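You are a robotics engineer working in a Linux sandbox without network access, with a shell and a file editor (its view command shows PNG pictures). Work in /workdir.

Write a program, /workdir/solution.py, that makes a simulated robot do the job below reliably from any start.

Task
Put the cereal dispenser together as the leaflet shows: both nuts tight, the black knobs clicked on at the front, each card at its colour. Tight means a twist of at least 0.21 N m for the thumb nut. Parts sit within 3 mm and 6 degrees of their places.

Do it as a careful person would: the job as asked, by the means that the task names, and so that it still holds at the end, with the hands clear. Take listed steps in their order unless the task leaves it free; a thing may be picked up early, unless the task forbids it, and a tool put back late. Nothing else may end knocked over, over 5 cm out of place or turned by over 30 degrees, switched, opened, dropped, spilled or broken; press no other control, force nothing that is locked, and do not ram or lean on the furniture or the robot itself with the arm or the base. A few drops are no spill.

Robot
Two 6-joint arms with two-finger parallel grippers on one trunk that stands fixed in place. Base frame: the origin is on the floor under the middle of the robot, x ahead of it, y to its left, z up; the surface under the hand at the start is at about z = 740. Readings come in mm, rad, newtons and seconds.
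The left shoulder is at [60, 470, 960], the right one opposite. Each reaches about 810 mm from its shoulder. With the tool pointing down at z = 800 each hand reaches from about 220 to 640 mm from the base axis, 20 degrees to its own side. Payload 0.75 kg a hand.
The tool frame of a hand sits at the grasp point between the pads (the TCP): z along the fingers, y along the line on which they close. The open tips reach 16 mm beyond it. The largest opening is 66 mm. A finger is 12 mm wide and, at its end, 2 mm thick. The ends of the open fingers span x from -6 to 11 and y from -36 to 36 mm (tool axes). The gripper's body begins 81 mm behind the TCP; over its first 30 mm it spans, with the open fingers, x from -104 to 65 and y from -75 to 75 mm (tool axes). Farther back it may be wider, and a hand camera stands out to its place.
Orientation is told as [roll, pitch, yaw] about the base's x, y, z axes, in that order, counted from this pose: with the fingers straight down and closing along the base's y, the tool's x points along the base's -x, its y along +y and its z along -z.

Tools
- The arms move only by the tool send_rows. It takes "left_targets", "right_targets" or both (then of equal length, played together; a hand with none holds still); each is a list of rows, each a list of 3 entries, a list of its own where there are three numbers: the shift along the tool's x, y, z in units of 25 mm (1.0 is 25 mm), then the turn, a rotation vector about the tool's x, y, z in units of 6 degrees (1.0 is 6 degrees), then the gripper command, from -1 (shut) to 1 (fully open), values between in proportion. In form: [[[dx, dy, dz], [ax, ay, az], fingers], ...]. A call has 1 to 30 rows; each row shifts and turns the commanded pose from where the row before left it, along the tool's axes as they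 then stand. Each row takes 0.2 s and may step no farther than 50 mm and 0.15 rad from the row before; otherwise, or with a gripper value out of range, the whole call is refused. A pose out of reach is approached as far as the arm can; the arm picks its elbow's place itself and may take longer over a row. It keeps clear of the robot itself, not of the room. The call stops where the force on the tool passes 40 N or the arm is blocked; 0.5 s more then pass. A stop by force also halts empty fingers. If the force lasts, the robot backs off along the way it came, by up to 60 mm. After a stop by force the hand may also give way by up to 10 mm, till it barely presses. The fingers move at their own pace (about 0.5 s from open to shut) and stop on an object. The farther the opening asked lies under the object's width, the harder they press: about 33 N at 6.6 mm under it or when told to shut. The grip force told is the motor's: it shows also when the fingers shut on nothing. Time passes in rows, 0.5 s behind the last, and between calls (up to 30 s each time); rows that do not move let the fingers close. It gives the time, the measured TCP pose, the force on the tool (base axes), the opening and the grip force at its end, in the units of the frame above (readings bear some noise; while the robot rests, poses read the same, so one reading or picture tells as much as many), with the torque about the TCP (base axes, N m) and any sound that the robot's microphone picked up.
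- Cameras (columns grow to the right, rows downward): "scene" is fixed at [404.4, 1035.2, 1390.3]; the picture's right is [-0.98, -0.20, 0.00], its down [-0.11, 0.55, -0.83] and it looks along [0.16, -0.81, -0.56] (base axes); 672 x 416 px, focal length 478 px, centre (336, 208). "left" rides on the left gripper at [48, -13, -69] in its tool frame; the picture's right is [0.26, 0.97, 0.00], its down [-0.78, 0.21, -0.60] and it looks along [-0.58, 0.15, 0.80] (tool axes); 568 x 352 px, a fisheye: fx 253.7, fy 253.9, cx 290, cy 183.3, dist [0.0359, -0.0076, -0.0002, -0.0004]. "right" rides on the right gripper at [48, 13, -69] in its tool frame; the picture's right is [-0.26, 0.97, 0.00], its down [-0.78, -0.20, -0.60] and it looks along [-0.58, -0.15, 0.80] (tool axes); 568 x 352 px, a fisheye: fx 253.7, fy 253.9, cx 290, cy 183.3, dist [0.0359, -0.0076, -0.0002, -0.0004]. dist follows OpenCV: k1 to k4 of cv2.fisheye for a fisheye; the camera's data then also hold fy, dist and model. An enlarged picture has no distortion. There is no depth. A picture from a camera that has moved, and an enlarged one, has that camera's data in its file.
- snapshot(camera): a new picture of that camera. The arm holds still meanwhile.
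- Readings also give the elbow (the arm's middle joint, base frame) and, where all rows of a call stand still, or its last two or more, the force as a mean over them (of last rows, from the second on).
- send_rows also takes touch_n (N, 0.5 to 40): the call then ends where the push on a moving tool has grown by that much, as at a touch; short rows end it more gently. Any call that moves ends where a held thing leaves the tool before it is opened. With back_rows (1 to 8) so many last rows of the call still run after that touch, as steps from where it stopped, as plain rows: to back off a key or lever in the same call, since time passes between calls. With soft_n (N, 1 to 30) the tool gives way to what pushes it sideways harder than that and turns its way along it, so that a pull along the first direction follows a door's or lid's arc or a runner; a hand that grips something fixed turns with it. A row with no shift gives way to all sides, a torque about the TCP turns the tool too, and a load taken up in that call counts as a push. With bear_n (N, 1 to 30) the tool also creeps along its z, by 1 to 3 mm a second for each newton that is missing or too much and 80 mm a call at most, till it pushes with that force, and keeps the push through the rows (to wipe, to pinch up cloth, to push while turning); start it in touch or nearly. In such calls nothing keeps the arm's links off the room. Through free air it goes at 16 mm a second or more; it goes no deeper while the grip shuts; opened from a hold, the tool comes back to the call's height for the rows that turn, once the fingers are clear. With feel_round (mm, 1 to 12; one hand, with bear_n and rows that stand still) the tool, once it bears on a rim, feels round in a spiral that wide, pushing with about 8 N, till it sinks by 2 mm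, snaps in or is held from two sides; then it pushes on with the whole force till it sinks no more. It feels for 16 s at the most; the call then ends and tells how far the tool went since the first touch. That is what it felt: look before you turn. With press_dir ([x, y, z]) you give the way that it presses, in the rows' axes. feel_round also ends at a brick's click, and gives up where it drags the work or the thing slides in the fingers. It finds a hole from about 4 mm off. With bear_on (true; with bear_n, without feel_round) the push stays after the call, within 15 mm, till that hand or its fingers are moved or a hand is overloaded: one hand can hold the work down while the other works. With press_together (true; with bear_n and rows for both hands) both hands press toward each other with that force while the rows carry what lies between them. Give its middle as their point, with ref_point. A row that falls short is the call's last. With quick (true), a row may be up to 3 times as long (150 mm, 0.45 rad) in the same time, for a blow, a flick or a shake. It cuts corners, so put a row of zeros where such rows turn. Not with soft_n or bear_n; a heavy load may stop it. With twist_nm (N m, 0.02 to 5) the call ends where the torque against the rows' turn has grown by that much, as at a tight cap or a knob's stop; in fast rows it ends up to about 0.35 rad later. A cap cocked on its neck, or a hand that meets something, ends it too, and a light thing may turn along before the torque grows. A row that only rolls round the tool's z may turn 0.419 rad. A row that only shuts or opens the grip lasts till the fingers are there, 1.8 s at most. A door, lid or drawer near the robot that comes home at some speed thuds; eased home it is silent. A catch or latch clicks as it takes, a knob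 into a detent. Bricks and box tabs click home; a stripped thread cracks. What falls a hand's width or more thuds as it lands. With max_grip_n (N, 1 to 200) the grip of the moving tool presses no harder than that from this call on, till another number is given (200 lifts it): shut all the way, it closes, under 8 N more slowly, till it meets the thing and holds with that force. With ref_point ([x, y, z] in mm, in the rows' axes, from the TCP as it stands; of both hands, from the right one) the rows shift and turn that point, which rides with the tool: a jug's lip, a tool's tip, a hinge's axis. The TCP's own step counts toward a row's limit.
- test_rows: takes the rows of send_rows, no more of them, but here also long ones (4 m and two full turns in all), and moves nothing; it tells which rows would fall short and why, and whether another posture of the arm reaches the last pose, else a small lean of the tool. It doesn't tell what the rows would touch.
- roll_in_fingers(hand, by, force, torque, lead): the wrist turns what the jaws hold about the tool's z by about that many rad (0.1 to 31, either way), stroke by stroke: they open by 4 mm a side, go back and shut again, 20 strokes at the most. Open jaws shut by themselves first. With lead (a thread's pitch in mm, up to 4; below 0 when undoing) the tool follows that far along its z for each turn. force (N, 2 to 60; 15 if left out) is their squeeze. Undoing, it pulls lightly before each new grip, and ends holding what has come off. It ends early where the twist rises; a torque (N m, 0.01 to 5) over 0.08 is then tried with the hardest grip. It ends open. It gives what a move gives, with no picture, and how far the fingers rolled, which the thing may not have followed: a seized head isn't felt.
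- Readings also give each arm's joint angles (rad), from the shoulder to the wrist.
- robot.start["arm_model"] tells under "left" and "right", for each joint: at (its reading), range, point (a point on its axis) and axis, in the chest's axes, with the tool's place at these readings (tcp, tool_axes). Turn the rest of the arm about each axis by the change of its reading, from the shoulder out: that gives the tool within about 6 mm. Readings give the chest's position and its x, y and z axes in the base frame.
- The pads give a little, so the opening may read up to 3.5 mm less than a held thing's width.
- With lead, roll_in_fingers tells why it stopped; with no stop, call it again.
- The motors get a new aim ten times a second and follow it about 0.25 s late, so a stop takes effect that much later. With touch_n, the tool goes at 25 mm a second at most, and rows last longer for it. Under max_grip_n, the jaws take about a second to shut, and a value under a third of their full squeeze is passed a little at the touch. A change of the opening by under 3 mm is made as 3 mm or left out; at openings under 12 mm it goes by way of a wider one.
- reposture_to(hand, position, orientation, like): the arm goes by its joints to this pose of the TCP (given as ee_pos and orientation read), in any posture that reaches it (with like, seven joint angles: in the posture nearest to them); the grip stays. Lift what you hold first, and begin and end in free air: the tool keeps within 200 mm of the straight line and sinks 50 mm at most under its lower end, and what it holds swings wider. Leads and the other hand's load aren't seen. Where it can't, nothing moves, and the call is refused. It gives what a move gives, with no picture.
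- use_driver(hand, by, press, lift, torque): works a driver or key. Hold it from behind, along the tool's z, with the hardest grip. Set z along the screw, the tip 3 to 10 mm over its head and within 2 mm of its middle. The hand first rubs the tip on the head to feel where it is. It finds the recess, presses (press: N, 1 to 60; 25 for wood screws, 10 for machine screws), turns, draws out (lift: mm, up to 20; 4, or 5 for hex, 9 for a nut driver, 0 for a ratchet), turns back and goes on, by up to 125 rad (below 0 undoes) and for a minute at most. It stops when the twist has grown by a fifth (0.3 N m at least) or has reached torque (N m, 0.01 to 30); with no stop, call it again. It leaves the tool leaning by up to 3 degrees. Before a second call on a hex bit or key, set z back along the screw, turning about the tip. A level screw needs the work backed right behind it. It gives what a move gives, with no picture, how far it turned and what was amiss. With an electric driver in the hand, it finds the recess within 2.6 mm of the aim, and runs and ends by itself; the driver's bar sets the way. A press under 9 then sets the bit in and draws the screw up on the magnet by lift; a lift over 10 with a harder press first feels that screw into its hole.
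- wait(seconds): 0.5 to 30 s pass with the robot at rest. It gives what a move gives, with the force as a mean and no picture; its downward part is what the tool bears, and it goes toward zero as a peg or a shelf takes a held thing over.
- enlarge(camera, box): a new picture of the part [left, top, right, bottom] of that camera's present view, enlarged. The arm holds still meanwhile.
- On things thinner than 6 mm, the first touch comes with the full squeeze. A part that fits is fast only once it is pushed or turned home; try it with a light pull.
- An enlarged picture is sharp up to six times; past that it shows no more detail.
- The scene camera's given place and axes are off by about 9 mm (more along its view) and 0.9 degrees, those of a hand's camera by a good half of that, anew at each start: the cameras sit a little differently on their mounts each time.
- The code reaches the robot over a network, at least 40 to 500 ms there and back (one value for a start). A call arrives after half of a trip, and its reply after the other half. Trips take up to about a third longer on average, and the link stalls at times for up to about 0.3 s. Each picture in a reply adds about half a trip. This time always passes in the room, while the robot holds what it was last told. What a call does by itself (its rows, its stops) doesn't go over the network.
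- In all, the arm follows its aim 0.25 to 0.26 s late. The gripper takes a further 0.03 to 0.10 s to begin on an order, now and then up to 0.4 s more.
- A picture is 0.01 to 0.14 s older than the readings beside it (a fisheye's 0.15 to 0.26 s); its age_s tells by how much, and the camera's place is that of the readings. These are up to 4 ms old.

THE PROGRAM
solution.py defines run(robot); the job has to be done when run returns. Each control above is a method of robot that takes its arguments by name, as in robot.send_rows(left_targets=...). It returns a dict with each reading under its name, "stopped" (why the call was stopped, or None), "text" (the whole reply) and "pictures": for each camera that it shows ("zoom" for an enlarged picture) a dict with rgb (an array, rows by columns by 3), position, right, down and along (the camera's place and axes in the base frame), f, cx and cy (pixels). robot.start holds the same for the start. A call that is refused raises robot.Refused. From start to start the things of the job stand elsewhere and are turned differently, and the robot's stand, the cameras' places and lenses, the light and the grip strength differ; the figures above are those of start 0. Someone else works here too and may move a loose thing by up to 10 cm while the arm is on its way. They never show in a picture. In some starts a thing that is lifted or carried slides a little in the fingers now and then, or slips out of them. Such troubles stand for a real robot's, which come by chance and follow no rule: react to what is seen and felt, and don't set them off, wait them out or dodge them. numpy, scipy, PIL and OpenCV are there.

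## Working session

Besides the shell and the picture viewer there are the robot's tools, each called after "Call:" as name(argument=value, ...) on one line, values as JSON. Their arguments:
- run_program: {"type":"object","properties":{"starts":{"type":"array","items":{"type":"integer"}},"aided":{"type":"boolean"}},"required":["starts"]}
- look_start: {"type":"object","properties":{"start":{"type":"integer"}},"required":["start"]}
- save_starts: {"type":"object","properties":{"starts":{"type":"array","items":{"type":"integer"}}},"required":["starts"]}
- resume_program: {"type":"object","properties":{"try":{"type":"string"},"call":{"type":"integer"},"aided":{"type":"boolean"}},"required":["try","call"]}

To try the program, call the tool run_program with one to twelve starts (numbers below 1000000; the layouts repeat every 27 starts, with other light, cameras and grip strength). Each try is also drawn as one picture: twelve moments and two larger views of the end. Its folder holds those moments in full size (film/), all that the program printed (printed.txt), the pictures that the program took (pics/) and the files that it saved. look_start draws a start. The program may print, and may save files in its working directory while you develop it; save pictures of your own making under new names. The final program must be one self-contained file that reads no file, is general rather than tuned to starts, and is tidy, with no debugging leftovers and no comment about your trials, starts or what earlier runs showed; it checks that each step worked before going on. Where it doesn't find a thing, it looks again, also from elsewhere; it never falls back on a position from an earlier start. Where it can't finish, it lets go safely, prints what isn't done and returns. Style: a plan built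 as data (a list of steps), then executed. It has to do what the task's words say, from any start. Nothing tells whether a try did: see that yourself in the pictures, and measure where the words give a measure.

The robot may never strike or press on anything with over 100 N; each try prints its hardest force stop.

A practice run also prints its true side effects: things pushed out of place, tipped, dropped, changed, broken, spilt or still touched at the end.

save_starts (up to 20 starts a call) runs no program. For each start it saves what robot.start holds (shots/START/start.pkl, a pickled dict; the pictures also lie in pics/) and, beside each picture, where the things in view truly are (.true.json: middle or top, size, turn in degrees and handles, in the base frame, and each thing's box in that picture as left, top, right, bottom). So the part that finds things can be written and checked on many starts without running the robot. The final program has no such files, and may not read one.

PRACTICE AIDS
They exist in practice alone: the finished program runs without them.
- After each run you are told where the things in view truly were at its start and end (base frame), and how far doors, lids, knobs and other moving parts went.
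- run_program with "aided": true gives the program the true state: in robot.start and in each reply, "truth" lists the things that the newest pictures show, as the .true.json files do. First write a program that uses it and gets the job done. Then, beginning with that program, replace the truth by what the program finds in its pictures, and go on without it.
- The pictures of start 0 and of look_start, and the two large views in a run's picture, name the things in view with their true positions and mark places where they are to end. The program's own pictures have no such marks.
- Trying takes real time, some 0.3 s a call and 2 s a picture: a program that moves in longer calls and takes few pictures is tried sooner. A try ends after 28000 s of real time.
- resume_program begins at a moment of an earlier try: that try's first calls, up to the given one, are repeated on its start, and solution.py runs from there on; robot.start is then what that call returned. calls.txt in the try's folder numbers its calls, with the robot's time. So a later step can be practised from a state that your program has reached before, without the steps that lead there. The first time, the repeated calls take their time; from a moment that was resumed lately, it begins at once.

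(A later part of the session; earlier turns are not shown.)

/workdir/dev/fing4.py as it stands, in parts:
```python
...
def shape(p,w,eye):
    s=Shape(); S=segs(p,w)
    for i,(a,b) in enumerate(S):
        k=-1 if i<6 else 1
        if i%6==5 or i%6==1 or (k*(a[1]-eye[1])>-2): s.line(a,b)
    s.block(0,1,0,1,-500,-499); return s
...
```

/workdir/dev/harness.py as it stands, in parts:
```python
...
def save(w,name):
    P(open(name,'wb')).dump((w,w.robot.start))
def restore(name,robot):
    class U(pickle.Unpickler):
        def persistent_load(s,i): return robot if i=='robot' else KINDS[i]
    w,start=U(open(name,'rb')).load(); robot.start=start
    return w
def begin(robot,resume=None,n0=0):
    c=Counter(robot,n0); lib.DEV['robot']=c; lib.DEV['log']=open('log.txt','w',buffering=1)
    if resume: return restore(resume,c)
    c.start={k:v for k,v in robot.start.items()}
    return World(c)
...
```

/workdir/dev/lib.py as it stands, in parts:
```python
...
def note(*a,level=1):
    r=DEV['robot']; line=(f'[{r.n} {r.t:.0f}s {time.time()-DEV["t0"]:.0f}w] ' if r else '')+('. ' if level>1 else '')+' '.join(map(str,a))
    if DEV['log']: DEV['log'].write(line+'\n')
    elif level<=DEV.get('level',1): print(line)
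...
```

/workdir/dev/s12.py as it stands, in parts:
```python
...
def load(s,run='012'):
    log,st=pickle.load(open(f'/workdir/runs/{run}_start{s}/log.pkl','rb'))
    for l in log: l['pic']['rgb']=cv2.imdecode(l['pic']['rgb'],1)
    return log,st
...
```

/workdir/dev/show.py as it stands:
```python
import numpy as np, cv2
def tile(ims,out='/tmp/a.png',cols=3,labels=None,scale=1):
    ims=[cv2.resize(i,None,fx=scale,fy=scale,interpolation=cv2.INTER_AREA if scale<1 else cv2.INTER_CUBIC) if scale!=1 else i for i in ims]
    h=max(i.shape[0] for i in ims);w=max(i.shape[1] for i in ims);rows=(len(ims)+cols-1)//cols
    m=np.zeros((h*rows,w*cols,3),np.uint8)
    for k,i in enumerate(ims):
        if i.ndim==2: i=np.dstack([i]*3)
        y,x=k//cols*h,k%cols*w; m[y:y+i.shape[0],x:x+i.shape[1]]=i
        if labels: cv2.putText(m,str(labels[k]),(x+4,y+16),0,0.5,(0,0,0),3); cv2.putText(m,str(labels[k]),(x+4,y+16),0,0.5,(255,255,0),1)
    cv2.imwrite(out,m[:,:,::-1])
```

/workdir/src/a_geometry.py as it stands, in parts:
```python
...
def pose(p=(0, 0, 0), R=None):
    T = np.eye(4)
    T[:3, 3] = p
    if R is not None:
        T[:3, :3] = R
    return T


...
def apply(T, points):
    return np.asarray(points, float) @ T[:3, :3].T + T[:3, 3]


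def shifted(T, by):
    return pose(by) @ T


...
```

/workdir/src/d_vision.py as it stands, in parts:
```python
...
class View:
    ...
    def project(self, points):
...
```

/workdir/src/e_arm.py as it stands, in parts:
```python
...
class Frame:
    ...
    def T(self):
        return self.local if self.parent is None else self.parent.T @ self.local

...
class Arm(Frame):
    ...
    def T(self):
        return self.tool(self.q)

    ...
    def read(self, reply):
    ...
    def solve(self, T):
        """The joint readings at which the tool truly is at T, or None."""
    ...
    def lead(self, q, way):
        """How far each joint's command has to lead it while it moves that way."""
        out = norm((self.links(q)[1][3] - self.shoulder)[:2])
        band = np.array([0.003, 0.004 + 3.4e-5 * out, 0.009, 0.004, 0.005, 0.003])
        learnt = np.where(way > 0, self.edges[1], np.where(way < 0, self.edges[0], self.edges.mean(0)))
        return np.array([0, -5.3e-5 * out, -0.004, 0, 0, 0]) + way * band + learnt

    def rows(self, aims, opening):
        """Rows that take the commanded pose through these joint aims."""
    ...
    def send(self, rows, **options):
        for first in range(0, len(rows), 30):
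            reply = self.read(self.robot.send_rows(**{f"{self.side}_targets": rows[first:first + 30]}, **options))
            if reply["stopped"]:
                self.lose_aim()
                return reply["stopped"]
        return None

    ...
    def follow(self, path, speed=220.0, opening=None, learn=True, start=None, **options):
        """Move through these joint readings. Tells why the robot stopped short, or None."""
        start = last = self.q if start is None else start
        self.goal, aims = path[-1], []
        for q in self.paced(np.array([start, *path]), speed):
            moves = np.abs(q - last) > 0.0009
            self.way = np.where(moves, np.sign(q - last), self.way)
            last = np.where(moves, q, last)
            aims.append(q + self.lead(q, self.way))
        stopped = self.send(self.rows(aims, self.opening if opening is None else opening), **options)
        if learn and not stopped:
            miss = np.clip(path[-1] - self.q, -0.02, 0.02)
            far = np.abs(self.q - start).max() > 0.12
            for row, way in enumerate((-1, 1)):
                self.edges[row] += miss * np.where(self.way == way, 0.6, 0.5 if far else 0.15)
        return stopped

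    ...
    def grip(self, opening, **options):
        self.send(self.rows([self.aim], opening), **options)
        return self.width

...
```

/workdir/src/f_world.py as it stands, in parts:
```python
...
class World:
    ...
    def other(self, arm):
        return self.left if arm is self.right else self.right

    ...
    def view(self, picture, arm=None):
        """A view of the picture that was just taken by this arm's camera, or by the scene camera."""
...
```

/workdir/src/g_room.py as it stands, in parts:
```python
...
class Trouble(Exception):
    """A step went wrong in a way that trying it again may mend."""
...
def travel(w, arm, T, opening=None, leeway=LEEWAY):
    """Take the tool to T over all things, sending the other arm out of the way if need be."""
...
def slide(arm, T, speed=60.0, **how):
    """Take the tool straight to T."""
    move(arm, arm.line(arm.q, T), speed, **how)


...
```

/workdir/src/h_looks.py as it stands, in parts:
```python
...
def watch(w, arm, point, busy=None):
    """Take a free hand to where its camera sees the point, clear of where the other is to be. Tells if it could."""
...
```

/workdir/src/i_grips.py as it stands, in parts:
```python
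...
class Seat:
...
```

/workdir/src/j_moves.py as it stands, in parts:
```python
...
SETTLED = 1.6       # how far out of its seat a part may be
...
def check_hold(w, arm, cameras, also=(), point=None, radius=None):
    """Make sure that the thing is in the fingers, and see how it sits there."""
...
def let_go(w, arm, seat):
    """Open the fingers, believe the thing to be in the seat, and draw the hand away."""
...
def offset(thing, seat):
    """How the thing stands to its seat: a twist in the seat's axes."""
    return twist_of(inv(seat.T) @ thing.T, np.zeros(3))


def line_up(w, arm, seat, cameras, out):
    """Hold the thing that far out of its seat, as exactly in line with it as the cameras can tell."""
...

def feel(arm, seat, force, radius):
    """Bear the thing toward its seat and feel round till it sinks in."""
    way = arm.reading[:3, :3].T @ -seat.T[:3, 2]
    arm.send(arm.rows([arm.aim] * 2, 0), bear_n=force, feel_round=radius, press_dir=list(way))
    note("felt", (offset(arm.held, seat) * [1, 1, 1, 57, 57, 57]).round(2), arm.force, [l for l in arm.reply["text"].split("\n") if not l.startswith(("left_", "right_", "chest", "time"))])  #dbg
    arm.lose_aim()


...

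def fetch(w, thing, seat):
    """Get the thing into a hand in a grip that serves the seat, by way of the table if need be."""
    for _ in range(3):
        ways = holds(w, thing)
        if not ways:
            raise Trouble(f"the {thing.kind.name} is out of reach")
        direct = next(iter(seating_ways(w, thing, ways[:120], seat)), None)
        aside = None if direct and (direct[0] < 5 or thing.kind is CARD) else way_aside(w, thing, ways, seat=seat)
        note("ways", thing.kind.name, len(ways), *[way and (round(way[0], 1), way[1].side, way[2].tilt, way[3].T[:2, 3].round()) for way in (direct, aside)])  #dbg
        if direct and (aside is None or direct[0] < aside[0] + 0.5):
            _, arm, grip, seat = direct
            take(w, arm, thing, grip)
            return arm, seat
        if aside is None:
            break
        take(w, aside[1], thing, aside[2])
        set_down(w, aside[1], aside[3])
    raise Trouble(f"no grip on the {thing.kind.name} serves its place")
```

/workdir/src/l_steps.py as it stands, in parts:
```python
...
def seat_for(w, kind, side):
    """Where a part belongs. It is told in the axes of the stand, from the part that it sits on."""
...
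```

View /tmp/a.png

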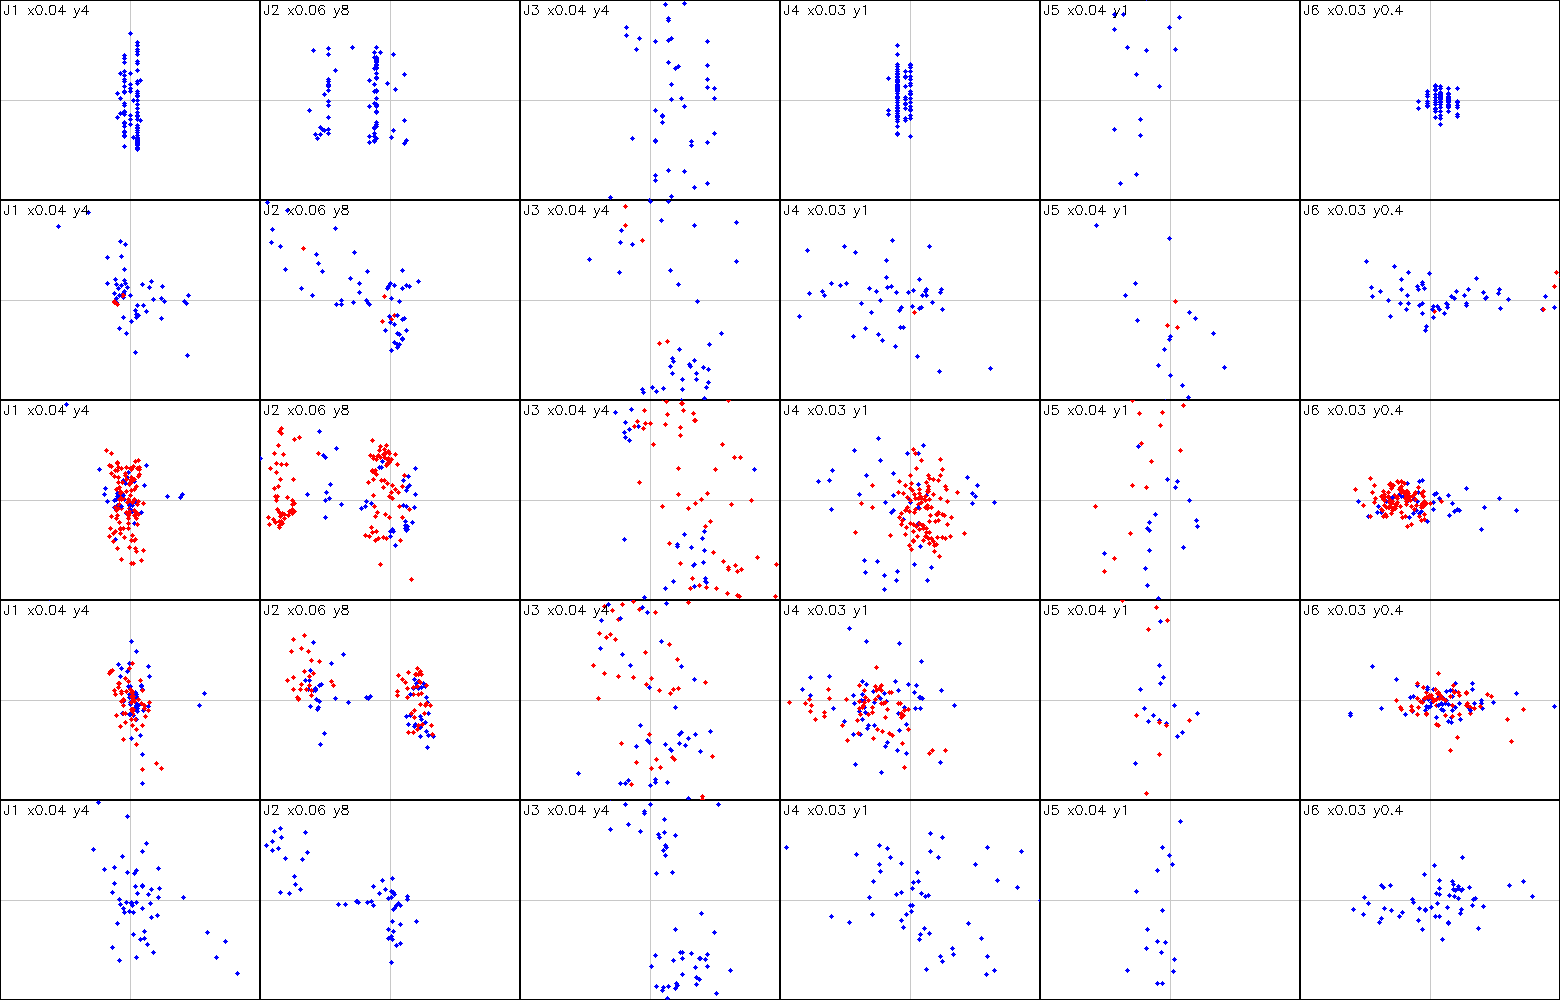

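```bash
cd /workdir; python - <<'E'
s=open('src/j_moves.py').read()
old=s[s.index('def feel('):s.index('def fetch(')]
new='''def sink(arm, seat, to):
    """Lower the thing in short steps till it is that far out of its seat, or is held up. Tells which."""
    thing = arm.held
    while True:
        aim = max(to, offset(thing, seat)[2] - 6.5)
        slide(arm, seat.out(aim) @ inv(thing.local), 20, learn=False)
        out = offset(thing, seat)[2]
        note("sink", round(aim, 1), (offset(thing, seat) * [1, 1, 1, 57, 57, 57]).round(2), arm.force)  #dbg
        if aim <= to or out > aim + 3.2:
            return out < max(to, 0) + SETTLED


def wiggle(arm, seat, size, press):
    """Swing the thing round from the wrist, twice, while the arm bears it toward its seat by so many mm."""
    thing = arm.held
    out = offset(thing, seat)[2]
    centre = arm.solve(seat.out(out - press) @ inv(thing.local))
    if centre is None:
        raise Trouble("a pose is out of reach")
    slopes = np.kron(np.eye(2), seat.T[:3, :3].T) @ arm.slopes(thing.T[:3, 3])[:, 3:6]
    angles = np.arange(21) * math.pi / 4.5
    sizes = size * np.interp(np.arange(21), (0, 3, 17, 20), (0, 0.8, 1, 0))
    swings = np.c_[np.cos(angles), np.sin(angles), 0.5 * np.sin(1.6 * angles) / max(30, thing.kind.shape.radius)] * sizes[:, None]
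    turns = np.linalg.solve(slopes[[0, 1, 5]], swings.T).T
    arm.way = np.array([0, 1, 0, 0, 0, 0])
    stopped = arm.send(arm.rows([centre + arm.lead(centre, arm.way) + np.r_[0, 0, 0, turn] for turn in turns], 0))
    note("wiggle", size, press, (offset(thing, seat) * [1, 1, 1, 57, 57, 57]).round(2), arm.force, stopped)  #dbg
    return offset(thing, seat)[2]


def insert(w, arm, seat):
    """Put the thing in the hand into its seat, with the other hand watching."""
    thing = arm.held
    watching = watch(w, w.other(arm), seat.out(seat.depth)[:3, 3], arm.solve(seat.T @ thing.grip.pose))
    travel(w, arm, seat.out(seat.depth + 18) @ inv(thing.local))
    cameras = [arm, None] + [w.other(arm)] * watching
    for attempt in range(4):
        line_up(w, arm, seat, cameras, seat.depth + 3.5)
        if not sink(arm, seat, -2.5):
            for size in (3, 4, 5, 6):
                if wiggle(arm, seat, size, 3) < SETTLED:
                    break
        check_hold(w, arm, cameras)
        miss = offset(thing, seat)
        note("seated", thing.kind.name, attempt, (miss * [1, 1, 1, 57, 57, 57]).round(2))  #dbg
        if miss[2] < SETTLED and norm(miss[3:5]) < 3 * DEG:
            return let_go(w, arm, seat)
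        slide(arm, shifted(arm.T, (seat.depth + 5 - offset(thing, seat)[2]) * UP), 25, learn=False)
    raise Trouble(f"the {thing.kind.name} didn't go into its place")


'''
s=s.replace(old,new)
open('src/j_moves.py','w').write(s)
s=open('src/e_arm.py').read()
s=s.replace("""        stopped = self.send(self.rows(aims, self.opening if opening is None else opening), **options)
""","""        stopped = self.send(self.rows(aims + aims[-1:] * 2, self.opening if opening is None else opening), **options)
""")
open('src/e_arm.py','w').write(s)
E
cat > solution.py <<'E'
import sys
sys.path.insert(0,'/workdir/dev')
from harness import *
import lib
def run(robot):
    w=begin(robot,'/workdir/runs/015_start43/state_1_141.pkl',141)
    r=w.robot.snapshot(camera='right'); note(list(r))
    thing=w.of(PAN)[0]
    arm,seat=fetch(w,thing,seat_for(w,PAN,0))
    watching = watch(w, w.other(arm), seat.out(seat.depth)[:3, 3], arm.solve(seat.T @ thing.grip.pose))
    travel(w, arm, seat.out(seat.depth + 18) @ inv(thing.local))
    cameras = [arm, None] + [w.other(arm)] * watching
    line_up(w,arm,seat,cameras,seat.depth+3.5)
    w.seat=seat; save(w,f'state_h_{w.robot.n}.pkl')
    for off in ((2,2,0),(-2,2,.5),(2,-2,-.5),(-2,-2,0),(0,0,1)):
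        note('TRY',off)
        line_up(w,arm,seat,cameras,seat.depth+3.5)
        s2=Seat(seat.base,seat.local@pose((off[0],off[1],0),rz(off[2]*DEG)),seat.depth,seat.play)
        if not sink(arm, s2, -2.5):
            for size in (3, 4, 5, 6,7):
                if wiggle(arm, s2, size, 3) < SETTLED: break
        check_hold(w,arm,cameras); note('result',offset(thing,seat)*[1,1,1,57,57,57])
        slide(arm, shifted(arm.T, (seat.depth + 7 - offset(thing, seat)[2]) * UP), 25, learn=False)
E
```

```text
(no output)
```

Call:
resume_program(try="015_start43", call=141)

```text
start 43: the program ran to its end; ended at 491 s after 108 calls; force stops 0; side effects: cd tray is still touched; picture: runs/018_start43/film.png
truly, at the start (base frame, mm): cereal stand middle [485.0, 80.0, 806.0], turned -90.0 degrees; crumb pan middle [261.0, 73.0, 749.0], turned -91.0 degrees; bridge board middle [352.0, 75.0, 746.0], turned -94.0 degrees; cereal chute middle [640.0, 101.0, 782.0], turned -136.0 degrees; paddle wheel middle [371.0, 263.0, 760.0], turned -90.0 degrees; cereal hopper middle [540.0, 312.0, 789.0], turned -97.0 degrees; hopper lid middle [486.0, 446.0, 756.0], turned -67.0 degrees; cereal chute middle [640.0, -13.0, 782.0], turned -125.0 degrees; paddle wheel middle [343.0, -134.0, 760.0], turned -92.0 degrees; cereal hopper middle [615.0, -169.0, 789.0], turned 125.0 degrees; hopper lid middle [569.0, -355.0, 756.0], turned -114.0 degrees; name card middle [320.0, -331.0, 766.0], turned -91.0 degrees; name card middle [368.0, -332.0, 766.0], turned -91.0 degrees; thumb nut middle [256.0, 260.0, 747.0], turned -112.0 degrees; wheel knob middle [359.0, 347.0, 751.0], turned 160.0 degrees; thumb nut middle [250.0, -124.0, 747.0], turned -97.0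 degrees
truly, at the end (base frame, mm): cereal stand middle [425.0, 4.0, 806.0], turned -90.0 degrees; crumb pan middle [445.0, 5.0, 769.0], turned -90.0 degrees; bridge board middle [377.0, 536.0, 746.0], turned 16.0 degrees; cereal chute middle [640.0, 101.0, 782.0], turned -136.0 degrees; paddle wheel middle [371.0, 263.0, 760.0], turned -90.0 degrees; cereal hopper middle [540.0, 312.0, 789.0], turned -97.0 degrees; hopper lid middle [486.0, 446.0, 756.0], turned -67.0 degrees; cereal chute middle [640.0, -13.0, 782.0], turned -125.0 degrees; paddle wheel middle [466.0, -245.0, 760.0], turned -105.0 degrees; cereal hopper middle [615.0, -169.0, 789.0], turned 125.0 degrees; hopper lid middle [569.0, -355.0, 756.0], turned -114.0 degrees; name card middle [368.0, -332.0, 766.0], turned -91.0 degrees; thumb nut middle [256.0, 260.0, 747.0], turned -112.0 degrees; wheel knob middle [359.0, 347.0, 751.0], turned 160.0 degrees; thumb nut middle [250.0, -124.0, 747.0], turned -97.0 degrees; wheel knob middle [315.0, -210.0, 751.0], turned -86.0 degrees
```

```bash
cd /workdir/runs; grep -v '\] \. ' 018_start43/log.txt | cut -c1-220 | head -90
```

```text
[142 0s 1w] ['stopped', 'text', 'taken', 'pictures']
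[142 0s 1w] ways pan 22 (0.7, 'right', 20, array([447.,   1.])) None
[145 301s 6w] CREEP right 0.49 0.02 0.195
[152 315s 13w] gripped pan right tilt 20 miss 0.5 width 55.1 of 55 26.3
[154 317s 15w] CREEP right 0.53 0.08 0.219
[154 317s 16w] in hand pan [-1.6 -0.5  0.4 -1.3 -0.5  0.7] [0.61]
[160 336s 31w] CREEP right 0.45 0.11 0.196
[160 336s 31w] in hand pan [ 0.9 -0.8 -0.  -2.1 -1.   0.1] [0.5  0.58]
[160 336s 31w] line up pan [-3.06  3.02 20.35  1.42 -0.56  0.99]
[162 342s 34w] settled 0.61 [ 0.6  -0.07  9.71 -0.    0.05  0.01]
[165 342s 37w] in hand pan [ 0.4 -1.   0.1 -2.5 -0.9  0.3] [0.54 0.55]
[165 342s 37w] line up pan [ 0.85  0.02  9.66  0.54  0.24 -0.07]
[166 346s 38w] settled 0.62 [ 0.6   0.14  8.82  0.19 -0.17 -0.17]
[166 346s 38w] TRY (2, 2, 0)
[169 346s 41w] CREEP right 0.42 0.02 0.195
[169 346s 41w] in hand pan [ 0.  -1.   0.2 -2.6 -0.8  0.2] [0.57 0.59]
[169 346s 41w] line up pan [ 0.06  0.56  7.93  0.56  0.05 -0.28]
[169 346s 41w] settled 0.66 [ 0.06  0.56  7.93  0.56  0.05 -0.28]
[170 351s 43w] sink 1.4 [-0.33  0.13  1.24  0.   -0.06  0.04] [4.6 3.  6.3]
[171 353s 44w] sink -2.5 [-0.83 -0.32  1.11 -0.13  0.07  0.08] [ -9.4 -13.3   9.9]
[174 353s 47w] CREEP right 0.71 0.08 0.21
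[174 353s 47w] in hand pan [ 0.2 -1.1  0.  -2.9 -1.9  0.3] [0.6]
[174 353s 47w] result [ 1.32  0.96  1.79 -0.   -1.09  0.06]
[175 357s 49w] TRY (-2, 2, 0.5)
[178 357s 52w] CREEP right 0.68 0.09 0.223
[178 357s 52w] in hand pan [-0.3 -1.1  0.2 -2.9 -1.6  0.4] [0.56 0.61]
[178 357s 52w] line up pan [ 2.52  1.83 13.99  0.05 -0.72  0.21]
[180 363s 55w] settled 0.3 [-0.21  0.22  9.09  0.17 -0.06  0.19]
[183 363s 57w] CREEP right 0.44 0.07 0.216
[183 363s 58w] in hand pan [-1.4 -1.1  0.6 -3.1 -1.5  0.5] [0.54 0.51]
[183 363s 58w] line up pan [ 1.48  0.24  9.59  0.46 -0.06  0.15]
[186 370s 62w] settled 1.89 [-1.89  0.07  9.09 -0.03  0.26 -0.05]
[187 372s 63w] sink 2.6 [ 0.15 -0.3   3.48  0.07 -0.11 -0.43] [5.8 5.  4.4]
[188 374s 64w] sink -2.5 [ 1.53 -0.55  2.83  0.01 -0.48 -0.45] [ 0.1 -0.3  8.1]
[189 379s 69w] wiggle 3 3 [ 2.88 -0.92  1.9  -0.36 -0.58 -0.09] [ 0.3 -0.2  1.7] None
[190 384s 73w] wiggle 4 3 [ 4.47 -0.49  0.58 -0.16 -0.9  -0.07] [1.3 1.3 1.2] None
[193 384s 76w] CREEP right 0.55 0.07 0.216
[193 384s 76w] in hand pan [-1.7 -1.4 -1.2 -3.1 -0.5  0.9] [0.59]
[193 384s 76w] result [ 1.68  0.87  1.94 -0.18  0.15  0.03]
[194 388s 78w] TRY (2, -2, -0.5)
[197 388s 81w] CREEP right 0.6 0.04 0.208
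[197 388s 81w] in hand pan [-1.4 -1.3  0.  -3.7 -0.9  1.1] [0.55 0.57]
[197 388s 81w] line up pan [ 2.    1.78 12.59  0.35 -0.13  0.5 ]
[200 396s 85w] settled 2.0 [ 1.24  1.57  9.53  0.33 -0.08  0.05]
[201 398s 87w] sink 3.0 [0.17 2.3  2.76 0.09 0.1  0.35] [-14.8 -16.1   3.6]
[202 400s 88w] sink -2.5 [ 0.99  2.05  0.68  0.08 -0.01  0.45] [-20.  -20.6   8.9]
[205 400s 91w] CREEP right 0.53 0.08 0.213
[205 400s 91w] in hand pan [ 0.  -1.3 -0.7 -3.9 -1.3  1. ] [0.58]
[205 400s 91w] result [ 1.14  0.05  0.66  0.25 -0.39  0.14]
[206 404s 93w] TRY (-2, -2, 0)
[209 404s 96w] in hand pan [-0.1 -1.2 -0.2 -3.6 -1.3  0.8] [0.51 0.54]
[209 404s 96w] line up pan [ 1.47 -0.74 14.3  -0.14 -0.54  0.18]
[213 413s 101w] settled 0.89 [-0.79 -0.41  7.46  0.09  0.1  -0.05]
[216 413s 103w] CREEP right 0.46 0.09 0.211
[216 413s 104w] in hand pan [-0.4 -1.2 -0.5 -3.8 -1.3  1. ] [0.55 0.55]
[216 413s 104w] line up pan [-0.44 -0.7   8.41  0.2   0.06 -0.14]
[219 421s 107w] settled 0.76 [-0.58 -0.49  8.95  0.01 -0.12 -0.02]
[220 423s 109w] sink 2.5 [ 0.61 -0.11  4.09  0.11  0.03  0.06] [-14.9 -15.4   4.2]
[221 424s 110w] sink -2.4 [ 2.7  -1.76  3.75 -0.37 -0.52  0.18] [2.7 2.1 8.2]
[222 429s 115w] wiggle 3 3 [ 2.74 -2.09  3.63 -0.36 -0.44  0.15] [-11.6 -11.7   4.4] None
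[223 435s 119w] wiggle 4 3 [ 2.82 -2.35  2.57 -0.48 -0.45  0.33] [-8.8 -8.5  4.4] None
[224 440s 123w] wiggle 5 3 [ 3.8  -4.56  1.83 -0.88 -0.88  0.48] [2.  0.7 4.3] None
[225 445s 128w] wiggle 6 3 [ 4.23 -4.03  1.13 -0.65 -0.83  0.63] [ 0.4 -0.5  5.6] None
[227 445s 130w] CREEP right 0.48 0.15 0.22
[227 445s 130w] in hand pan [-1.6 -1.  -4.1 -3.1 -0.1  0.8] [0.55]
[227 445s 130w] result [ 2.12 -5.45  4.5  -1.29  0.29  0.51]
[228 448s 132w] TRY (0, 0, 1)
[231 448s 134w] in hand pan [-1.3 -0.7 -4.7 -2.5  0.4  1.1] [0.49 0.51]
[231 448s 134w] line up pan [-0.15 -5.38  8.6  -1.61  1.27 -0.15]
[235 458s 139w] settled 1.46 [-0.73 -1.27 10.9  -0.25  0.1  -0.17]
[238 458s 142w] CREEP right 0.44 0.1 0.225
[238 458s 142w] in hand pan [-1.4 -0.3 -4.4 -2.   0.3  0.7] [0.54 0.54]
[238 458s 142w] line up pan [-1.03 -1.93  9.08 -1.01  0.06 -0.07]
[239 462s 144w] settled 0.65 [ 0.04  0.16  7.88 -0.06  0.21  0.01]
[240 464s 145w] sink 1.4 [ 1.1  -0.74  3.7  -0.1  -0.2  -0.07] [-13.6 -14.7   6.2]
[241 466s 146w] sink -2.5 [ 0.71 -1.4   3.83 -0.09 -0.3   0.01] [0.9 1.2 9.4]
[242 471s 150w] wiggle 3 3 [ 1.14 -1.05  2.63 -0.38 -0.2   0.52] [-6.  -7.8  6.4] None
[243 476s 155w] wiggle 4 3 [ 2.38 -0.18  1.64  0.   -0.36  0.05] [-8.5 -9.1  7.1] None
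[244 481s 159w] wiggle 5 3 [ 2.58 -0.62  2.01  0.12 -0.45 -0.14] [-4.3 -4.7  9.2] None
[245 486s 164w] wiggle 6 3 [ 3.34 -0.1   1.55  0.25 -0.74 -0.28] [-5.1 -5.9  9.8] None
[248 486s 167w] CREEP right 0.43 0.03 0.207
[248 486s 167w] in hand pan [ 0.4 -0.4 -5.4 -1.8  2.   1.2] [0.57]
[248 486s 167w] result [ 1.31 -0.5   2.9   0.18  0.89  0.1 ]
```

```bash
cd /workdir/runs/018_start43; ls v*; grep '\] \. ' log.txt | sed -n 5,16p | cut -c1-330
```

```text
v0145_pan.jpg
v0154_pan.jpg
v0160_stand.jpg
v0165_stand.jpg
v0169_stand.jpg
v0174_pan.jpg
v0178_stand.jpg
v0183_stand.jpg
v0193_pan.jpg
v0197_stand.jpg
v0205_pan.jpg
v0209_stand.jpg
v0216_stand.jpg
v0227_pan.jpg
v0231_stand.jpg
v0238_stand.jpg
v0248_pan.jpg
[165 342s 36w] . see stand all 0.57 0.43 [-0.   0.   0.   0.1 -0.   0. ] right 0.19 0.10/116 [-0.5  0.1 -0.4 -0.  -0.1  0.5] sceneZ 0.67 0.65/343 [ 0.1  0.1  0.1 -0.  -0.   0. ] leftZ 0.61 0.59/431 [-0.2 -0.2  0.   0.   0.  -0. ]
[165 342s 36w] . see pan all 0.58 0.55 [ 0.2  0.2 -0.1 -0.1  0.3 -0.1] right 0.56 0.54/283 [ 0.3  1.3 -0.1 -0.   0.1 -0.1] sceneZ 0.58 0.50/207 [-0.3 -0.8 -0.3 -0.2  0.4  0.1] leftZ 0.68 0.65/206 [ 0.2 -0.1  0.4 -0.1  0.2 -0.2]
[169 346s 41w] . see stand all 0.59 0.48 [-0.1 -0.  -0.   0.  -0.1  0. ] right 0.41 0.26/136 [ 0.2  0.7  0.9  0.1 -0.2  0.5] sceneZ 0.68 0.64/353 [-0.  -0.1  0.  -0.  -0.  -0.3] leftZ 0.65 0.63/425 [-0.2  0.1  0.   0.  -0.  -0. ]
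[169 346s 41w] . see pan all 0.57 0.55 [-0.7  0.2  0.9  0.  -0.2  0.3] right 0.57 0.55/286 [ 0.2  1.  -0.7 -0.1 -0.1 -0.2] sceneZ 0.70 0.69/209 [-0.8 -0.9 -0.1 -0.2  0.6  0.3] leftZ 0.60 0.58/205 [ 0.3 -0.1  0.5 -0.1  0.1 -0. ]
[174 353s 47w] . see pan all 0.62 0.60 [ 0.5 -0.3  1.5  0.6  0.2 -0.1] right 0.53 0.51/284 [ 0.1  0.6 -0.8  0.6 -0.1  0.1] sceneZ 0.79 0.76/128 [ 0.7 -0.6  0.3 -0.   0.2 -0.1] leftZ 0.68 0.66/161 [-0.1 -0.1  0.3 -0.1  0.1 -0.1]
[178 357s 52w] . see stand all 0.55 0.42 [ 0.  -0.1 -0.4  0.  -0.1 -0. ] right 0.26 0.18/106 [ 0.4  0.2 -0.3  0.  -0.1  0.2] sceneZ 0.68 0.65/338 [ 0.2 -0.   0.1 -0.  -0.  -0.1] leftZ 0.60 0.59/439 [-0.3  0.1 -0.1  0.  -0.   0. ]
[178 357s 52w] . see pan all 0.62 0.61 [-1.6  0.4  1.3 -0.8 -0.1 -0.2] right 0.57 0.55/285 [ 0.2  1.  -0.8  0.6 -0.2 -0.1] sceneZ 0.73 0.63/206 [-1.2 -0.5 -0.7 -0.3  0.4  0.2] leftZ 0.72 0.71/208 [ 0.2 -0.2  0.6 -0.   0.  -0.1]
[183 363s 58w] . see stand all 0.55 0.42 [-0.1 -0.  -0.   0.  -0.  -0. ] right 0.22 0.12/116 [-1.   0.2 -0.5 -0.   0.   0.4] sceneZ 0.69 0.65/359 [ 0.2  0.   0.1 -0.   0.  -0. ] leftZ 0.60 0.58/431 [-0.3 -0.  -0.2  0.   0.   0. ]
[183 363s 58w] . see pan all 0.61 0.58 [ 0.1 -0.7 -0.2 -0.   0.1 -0.1] right 0.56 0.53/283 [ 0.1  0.8 -0.1  0.1 -0.2 -0. ] sceneZ 0.55 0.46/207 [-0.2  1.4 -0.  -0.4  0.6 -0.1] leftZ 0.66 0.54/207 [-0.  -0.3  0.6  0.1  0.1 -0. ]
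[193 384s 76w] . see pan all 0.58 0.55 [ 0.4 -0.8  1.4 -1.3 -0.  -0.4] right 0.58 0.53/287 [ 0.4 -0.4  1.3  0.3  0.  -0.2] sceneZ 0.74 0.71/128 [ 0.5 -0.2  0.1 -0.2  0.2  0.1] leftZ 0.63 0.62/166 [-0.2  0.2 -0.9 -0.2  0.1  0.1]
[197 388s 81w] . see stand all 0.55 0.44 [-0.2 -0.  -0.  -0.  -0.1 -0. ] right 0.28 0.22/125 [-0.9  0.4 -0.3  0.  -0.1  0.3] sceneZ 0.68 0.65/313 [ 0.1 -0.   0.  -0.  -0.  -0. ] leftZ 0.60 0.58/434 [-0.4  0.1 -0.1  0.   0.   0. ]
[197 388s 81w] . see pan all 0.65 0.63 [-0.2 -1.4 -1.3  0.5  0.4  0.1] right 0.56 0.53/284 [-0.2  0.3 -0.7  0.1  0.5  0.1] sceneZ 0.73 0.69/209 [-0.2  0.8 -0.3 -0.3 -0.1 -0.1] leftZ 0.67 0.53/213 [-0.  -0.3  0.7  0.   0.1  0. ]
```

View /workdir/runs/018_start43/v0169_stand.jpg

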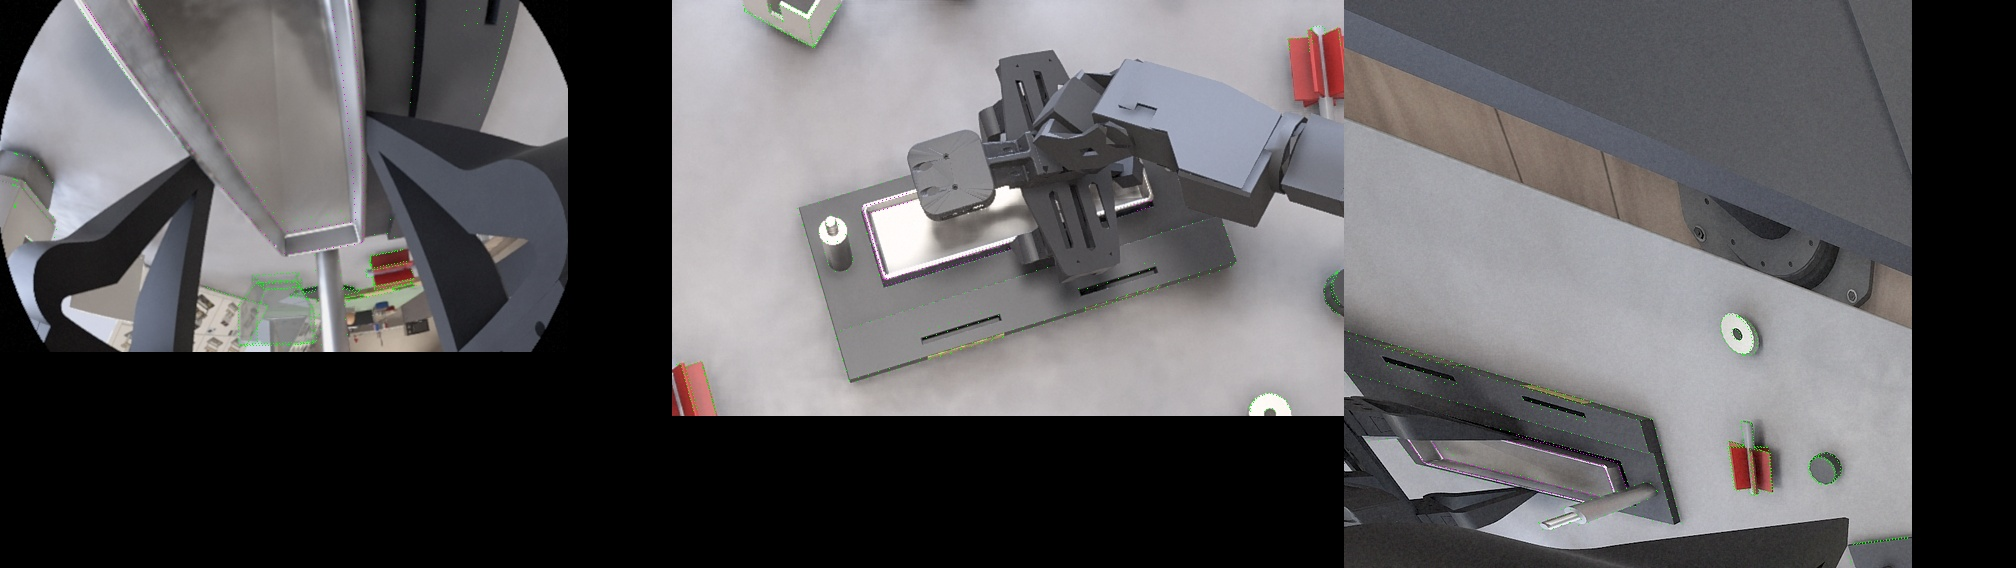

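```bash
cd /workdir/dev; ls ../runs/018_start43/ | grep state; ls ../runs/018_start43/pics | head -50 | tr '\n' ' '; cat > t7.py <<'E'
from harness import *
class R: pass
r=R()
w=restore(glob.glob('/workdir/runs/018_start43/state_h*')[0],r)
a=w.left; print(a.T, a.q, a.camera.T, a.camera.local)
pl=w.view(r.start['pictures']['left'],a); p=w.seat.T[:3,3]; print(p,pl.project(p), pl.project(apply(a.T,[0,0,16])))
print(w.right.q)
E
python t7.py
```

```text
state_h_166.pkl
171_zoom.json 171_zoom.png 172_right.json 172_right.png 175_right.json 175_right.png 185_right.json 185_right.png 190_right.json 190_right.png 191_zoom.json 191_zoom.png 192_zoom.json 192_zoom.png 196_right.json 196_right.png 197_zoom.json 197_zoom.png 198_zoom.json 198_zoom.png 200_right.json 200_right.png 201_zoom.json 201_zoom.png 202_zoom.json 202_zoom.png 205_right.json 205_right.png 206_zoom.json 206_zoom.png 207_zoom.json 207_zoom.png 209_right.json 209_right.png 210_zoom.json 210_zoom.png 211_zoom.json 211_zoom.png 215_right.json 215_right.png 216_zoom.json 216_zoom.png 217_zoom.json 217_zoom.png 226_right.json 226_right.png 227_zoom.json 227_zoom.png 228_zoom.json 228_zoom.png [[  -1.     -0.01   -0.    297.94]
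 [  -0.01    1.      0.    473.2 ]
 [   0.      0.     -1.   1047.24]
 [   0.      0.      0.      1.  ]] [-0.05 -0.39  2.    0.07  1.57 -0.05] [[  -0.26    0.78    0.57  250.21]
 [   0.97    0.21    0.15  458.79]
 [  -0.      0.59   -0.81 1118.6 ]
 [   0.      0.      0.      1.  ]] [[  0.25  -0.78  -0.58  48.14]
 [  0.97   0.21   0.15 -13.93]
 [  0.    -0.6    0.8  -71.18]
 [  0.     0.     0.     1.  ]]
[446.15   1.64 746.01] [ 45.59 101.11] [293.81 153.33]
[ 0.81  0.94  1.04  0.31  0.88 -0.79]
```

```bash
cd /workdir; ls shots/12/pics; python - <<'E'
import json
d=json.load(open('/workdir/shots/12/pics/000_scene.true.json'))
print(json.dumps(d)[:1800])
E
cat dev/lay.py
```

```text
000_left.json
000_left.png
000_left.true.json
000_right.json
000_right.png
000_right.true.json
000_scene.json
000_scene.png
000_scene.true.json
{"time_s": 0.0, "things": [{"name": "cereal stand", "centre": [478.0, -21.0, 806.0], "size": [286.0, 130.0, 133.0], "yaw": -88.0, "tilt": 0, "foot_top_z": [740.0, 873.0], "box": [280, 154, 393, 252]}, {"name": "crumb pan", "centre": [281.0, -30.0, 749.0], "size": [200.0, 56.0, 18.0], "yaw": -87.0, "tilt": 0, "foot_top_z": [740.0, 758.0], "box": [370, 231, 417, 281]}, {"name": "bridge board", "centre": [361.0, -20.0, 746.0], "size": [282.0, 59.0, 12.0], "yaw": -90.0, "tilt": 0, "foot_top_z": [740.0, 752.0], "box": [311, 201, 410, 272]}, {"name": "cereal chute", "centre": [434.0, 191.0, 782.0], "size": [58.0, 58.0, 84.0], "yaw": -86.0, "tilt": 0, "foot_top_z": [740.0, 824.0], "box": [259, 239, 294, 273]}, {"name": "paddle wheel", "centre": [301.0, 215.0, 760.0], "size": [45.0, 40.0, 81.0], "yaw": -75.0, "tilt": 90, "foot_top_z": [740.0, 780.0], "box": [283, 291, 311, 318]}, {"name": "cereal hopper", "centre": [555.0, 230.0, 789.0], "size": [96.0, 96.0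, 98.0], "yaw": -115.0, "tilt": 0, "foot_top_z": [740.0, 838.0], "box": [216, 201, 261, 246]}, {"name": "hopper lid", "centre": [313.0, 354.0, 756.0], "size": [100.0, 100.0, 32.0], "yaw": 156.0, "tilt": 0, "foot_top_z": [740.0, 772.0], "box": [229, 310, 271, 356]}, {"name": "cereal chute", "centre": [622.0, -3.0, 782.0], "size": [58.0, 58.0, 84.0], "yaw": -59.0, "tilt": 0, "foot_top_z": [740.0, 824.0], "box": [287, 141, 317, 175]}, {"name": "paddle wheel", "centre": [310.0, -257.0, 760.0], "size": [45.0, 40.0, 81.0], "yaw": -110.0, "tilt": 90, "foot_top_z": [740.0, 780.0], "box": [433, 190, 454, 220]}, {"name": "cereal hopper", "centre": [664.0, -247.0, 789.0], "size": [96.0, 96.0, 98.0], "yaw": 153.0, "tilt": 0, "foot_top_z": [740.0, 838.0], "box": [349, 76, 389, 122]}, {"name": "hopper lid", "centre": [627.0, -460.0, 756.0]
import json,pickle,numpy as np,cv2,os
def layout(s):
    th={}
    for ss in (s,s+27,s+54):
      if os.path.exists(f'/workdir/shots/{ss}'):
        for c in('scene','left','right'):
            for t in json.load(open(f'/workdir/shots/{ss}/pics/000_{c}.true.json'))['things']:
                th[(t['name'],tuple(t['centre']))]=t
    return list(th.values())
if __name__=='__main__':
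  ims=[]
  for s in range(27):
    im=np.full((280,480,3),255,np.uint8)
    P=lambda x,y:(int(240-y*0.38),int(280-(x-180)*0.38))
    for t in layout(s):
        c=np.array(t['centre'][:2]);a=np.radians(t['yaw']);u=np.array([np.cos(a),np.sin(a)]);v=np.array([-u[1],u[0]])
        sx,sy,sz=t['size']
        if t['tilt']>45: sy=sz
        pts=[P(*(c+i*u*sx/2+j*v*sy/2)) for i,j in((1,1),(1,-1),(-1,-1),(-1,1))]
        col={'cereal stand':(0,0,0),'paddle wheel':(0,0,255),'cereal hopper':(255,128,0),'hopper lid':(80,80,80),'wheel knob':(255,0,255),'name card':(0,180,180),'cereal chute':(0,160,0)}.get(t['name'],(0,100,200))
        cv2.polylines(im,[np.array(pts)],True,col,1)
        if t['name'] in('cereal stand','cereal chute','paddle wheel'): cv2.line(im,P(*c),P(*(c-v*sy*0.7)),col,2)
    cv2.putText(im,f'{s} n={len(layout(s))}',(5,20),0,0.6,(0,0,0))
    for sg in(1,-1):
        cv2.circle(im,P(60,470*sg),int(650*.38),(200,200,200))
    cv2.rectangle(im,(0,0),(479,279),(0,0,0))
    ims.append(im)
  ims.append(ims[0]*0)
  cv2.imwrite('/tmp/a.png',np.vstack([np.hstack(ims[i*4:i*4+4]) for i in range(7)]))
  import collections
  S=collections.defaultdict(set)
  for s in range(27):
    for t in layout(s): S[t['name']].add((tuple(t['size']),t['tilt'],tuple(t['foot_top_z'])))
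  for k,v in S.items(): print(k,v)
```

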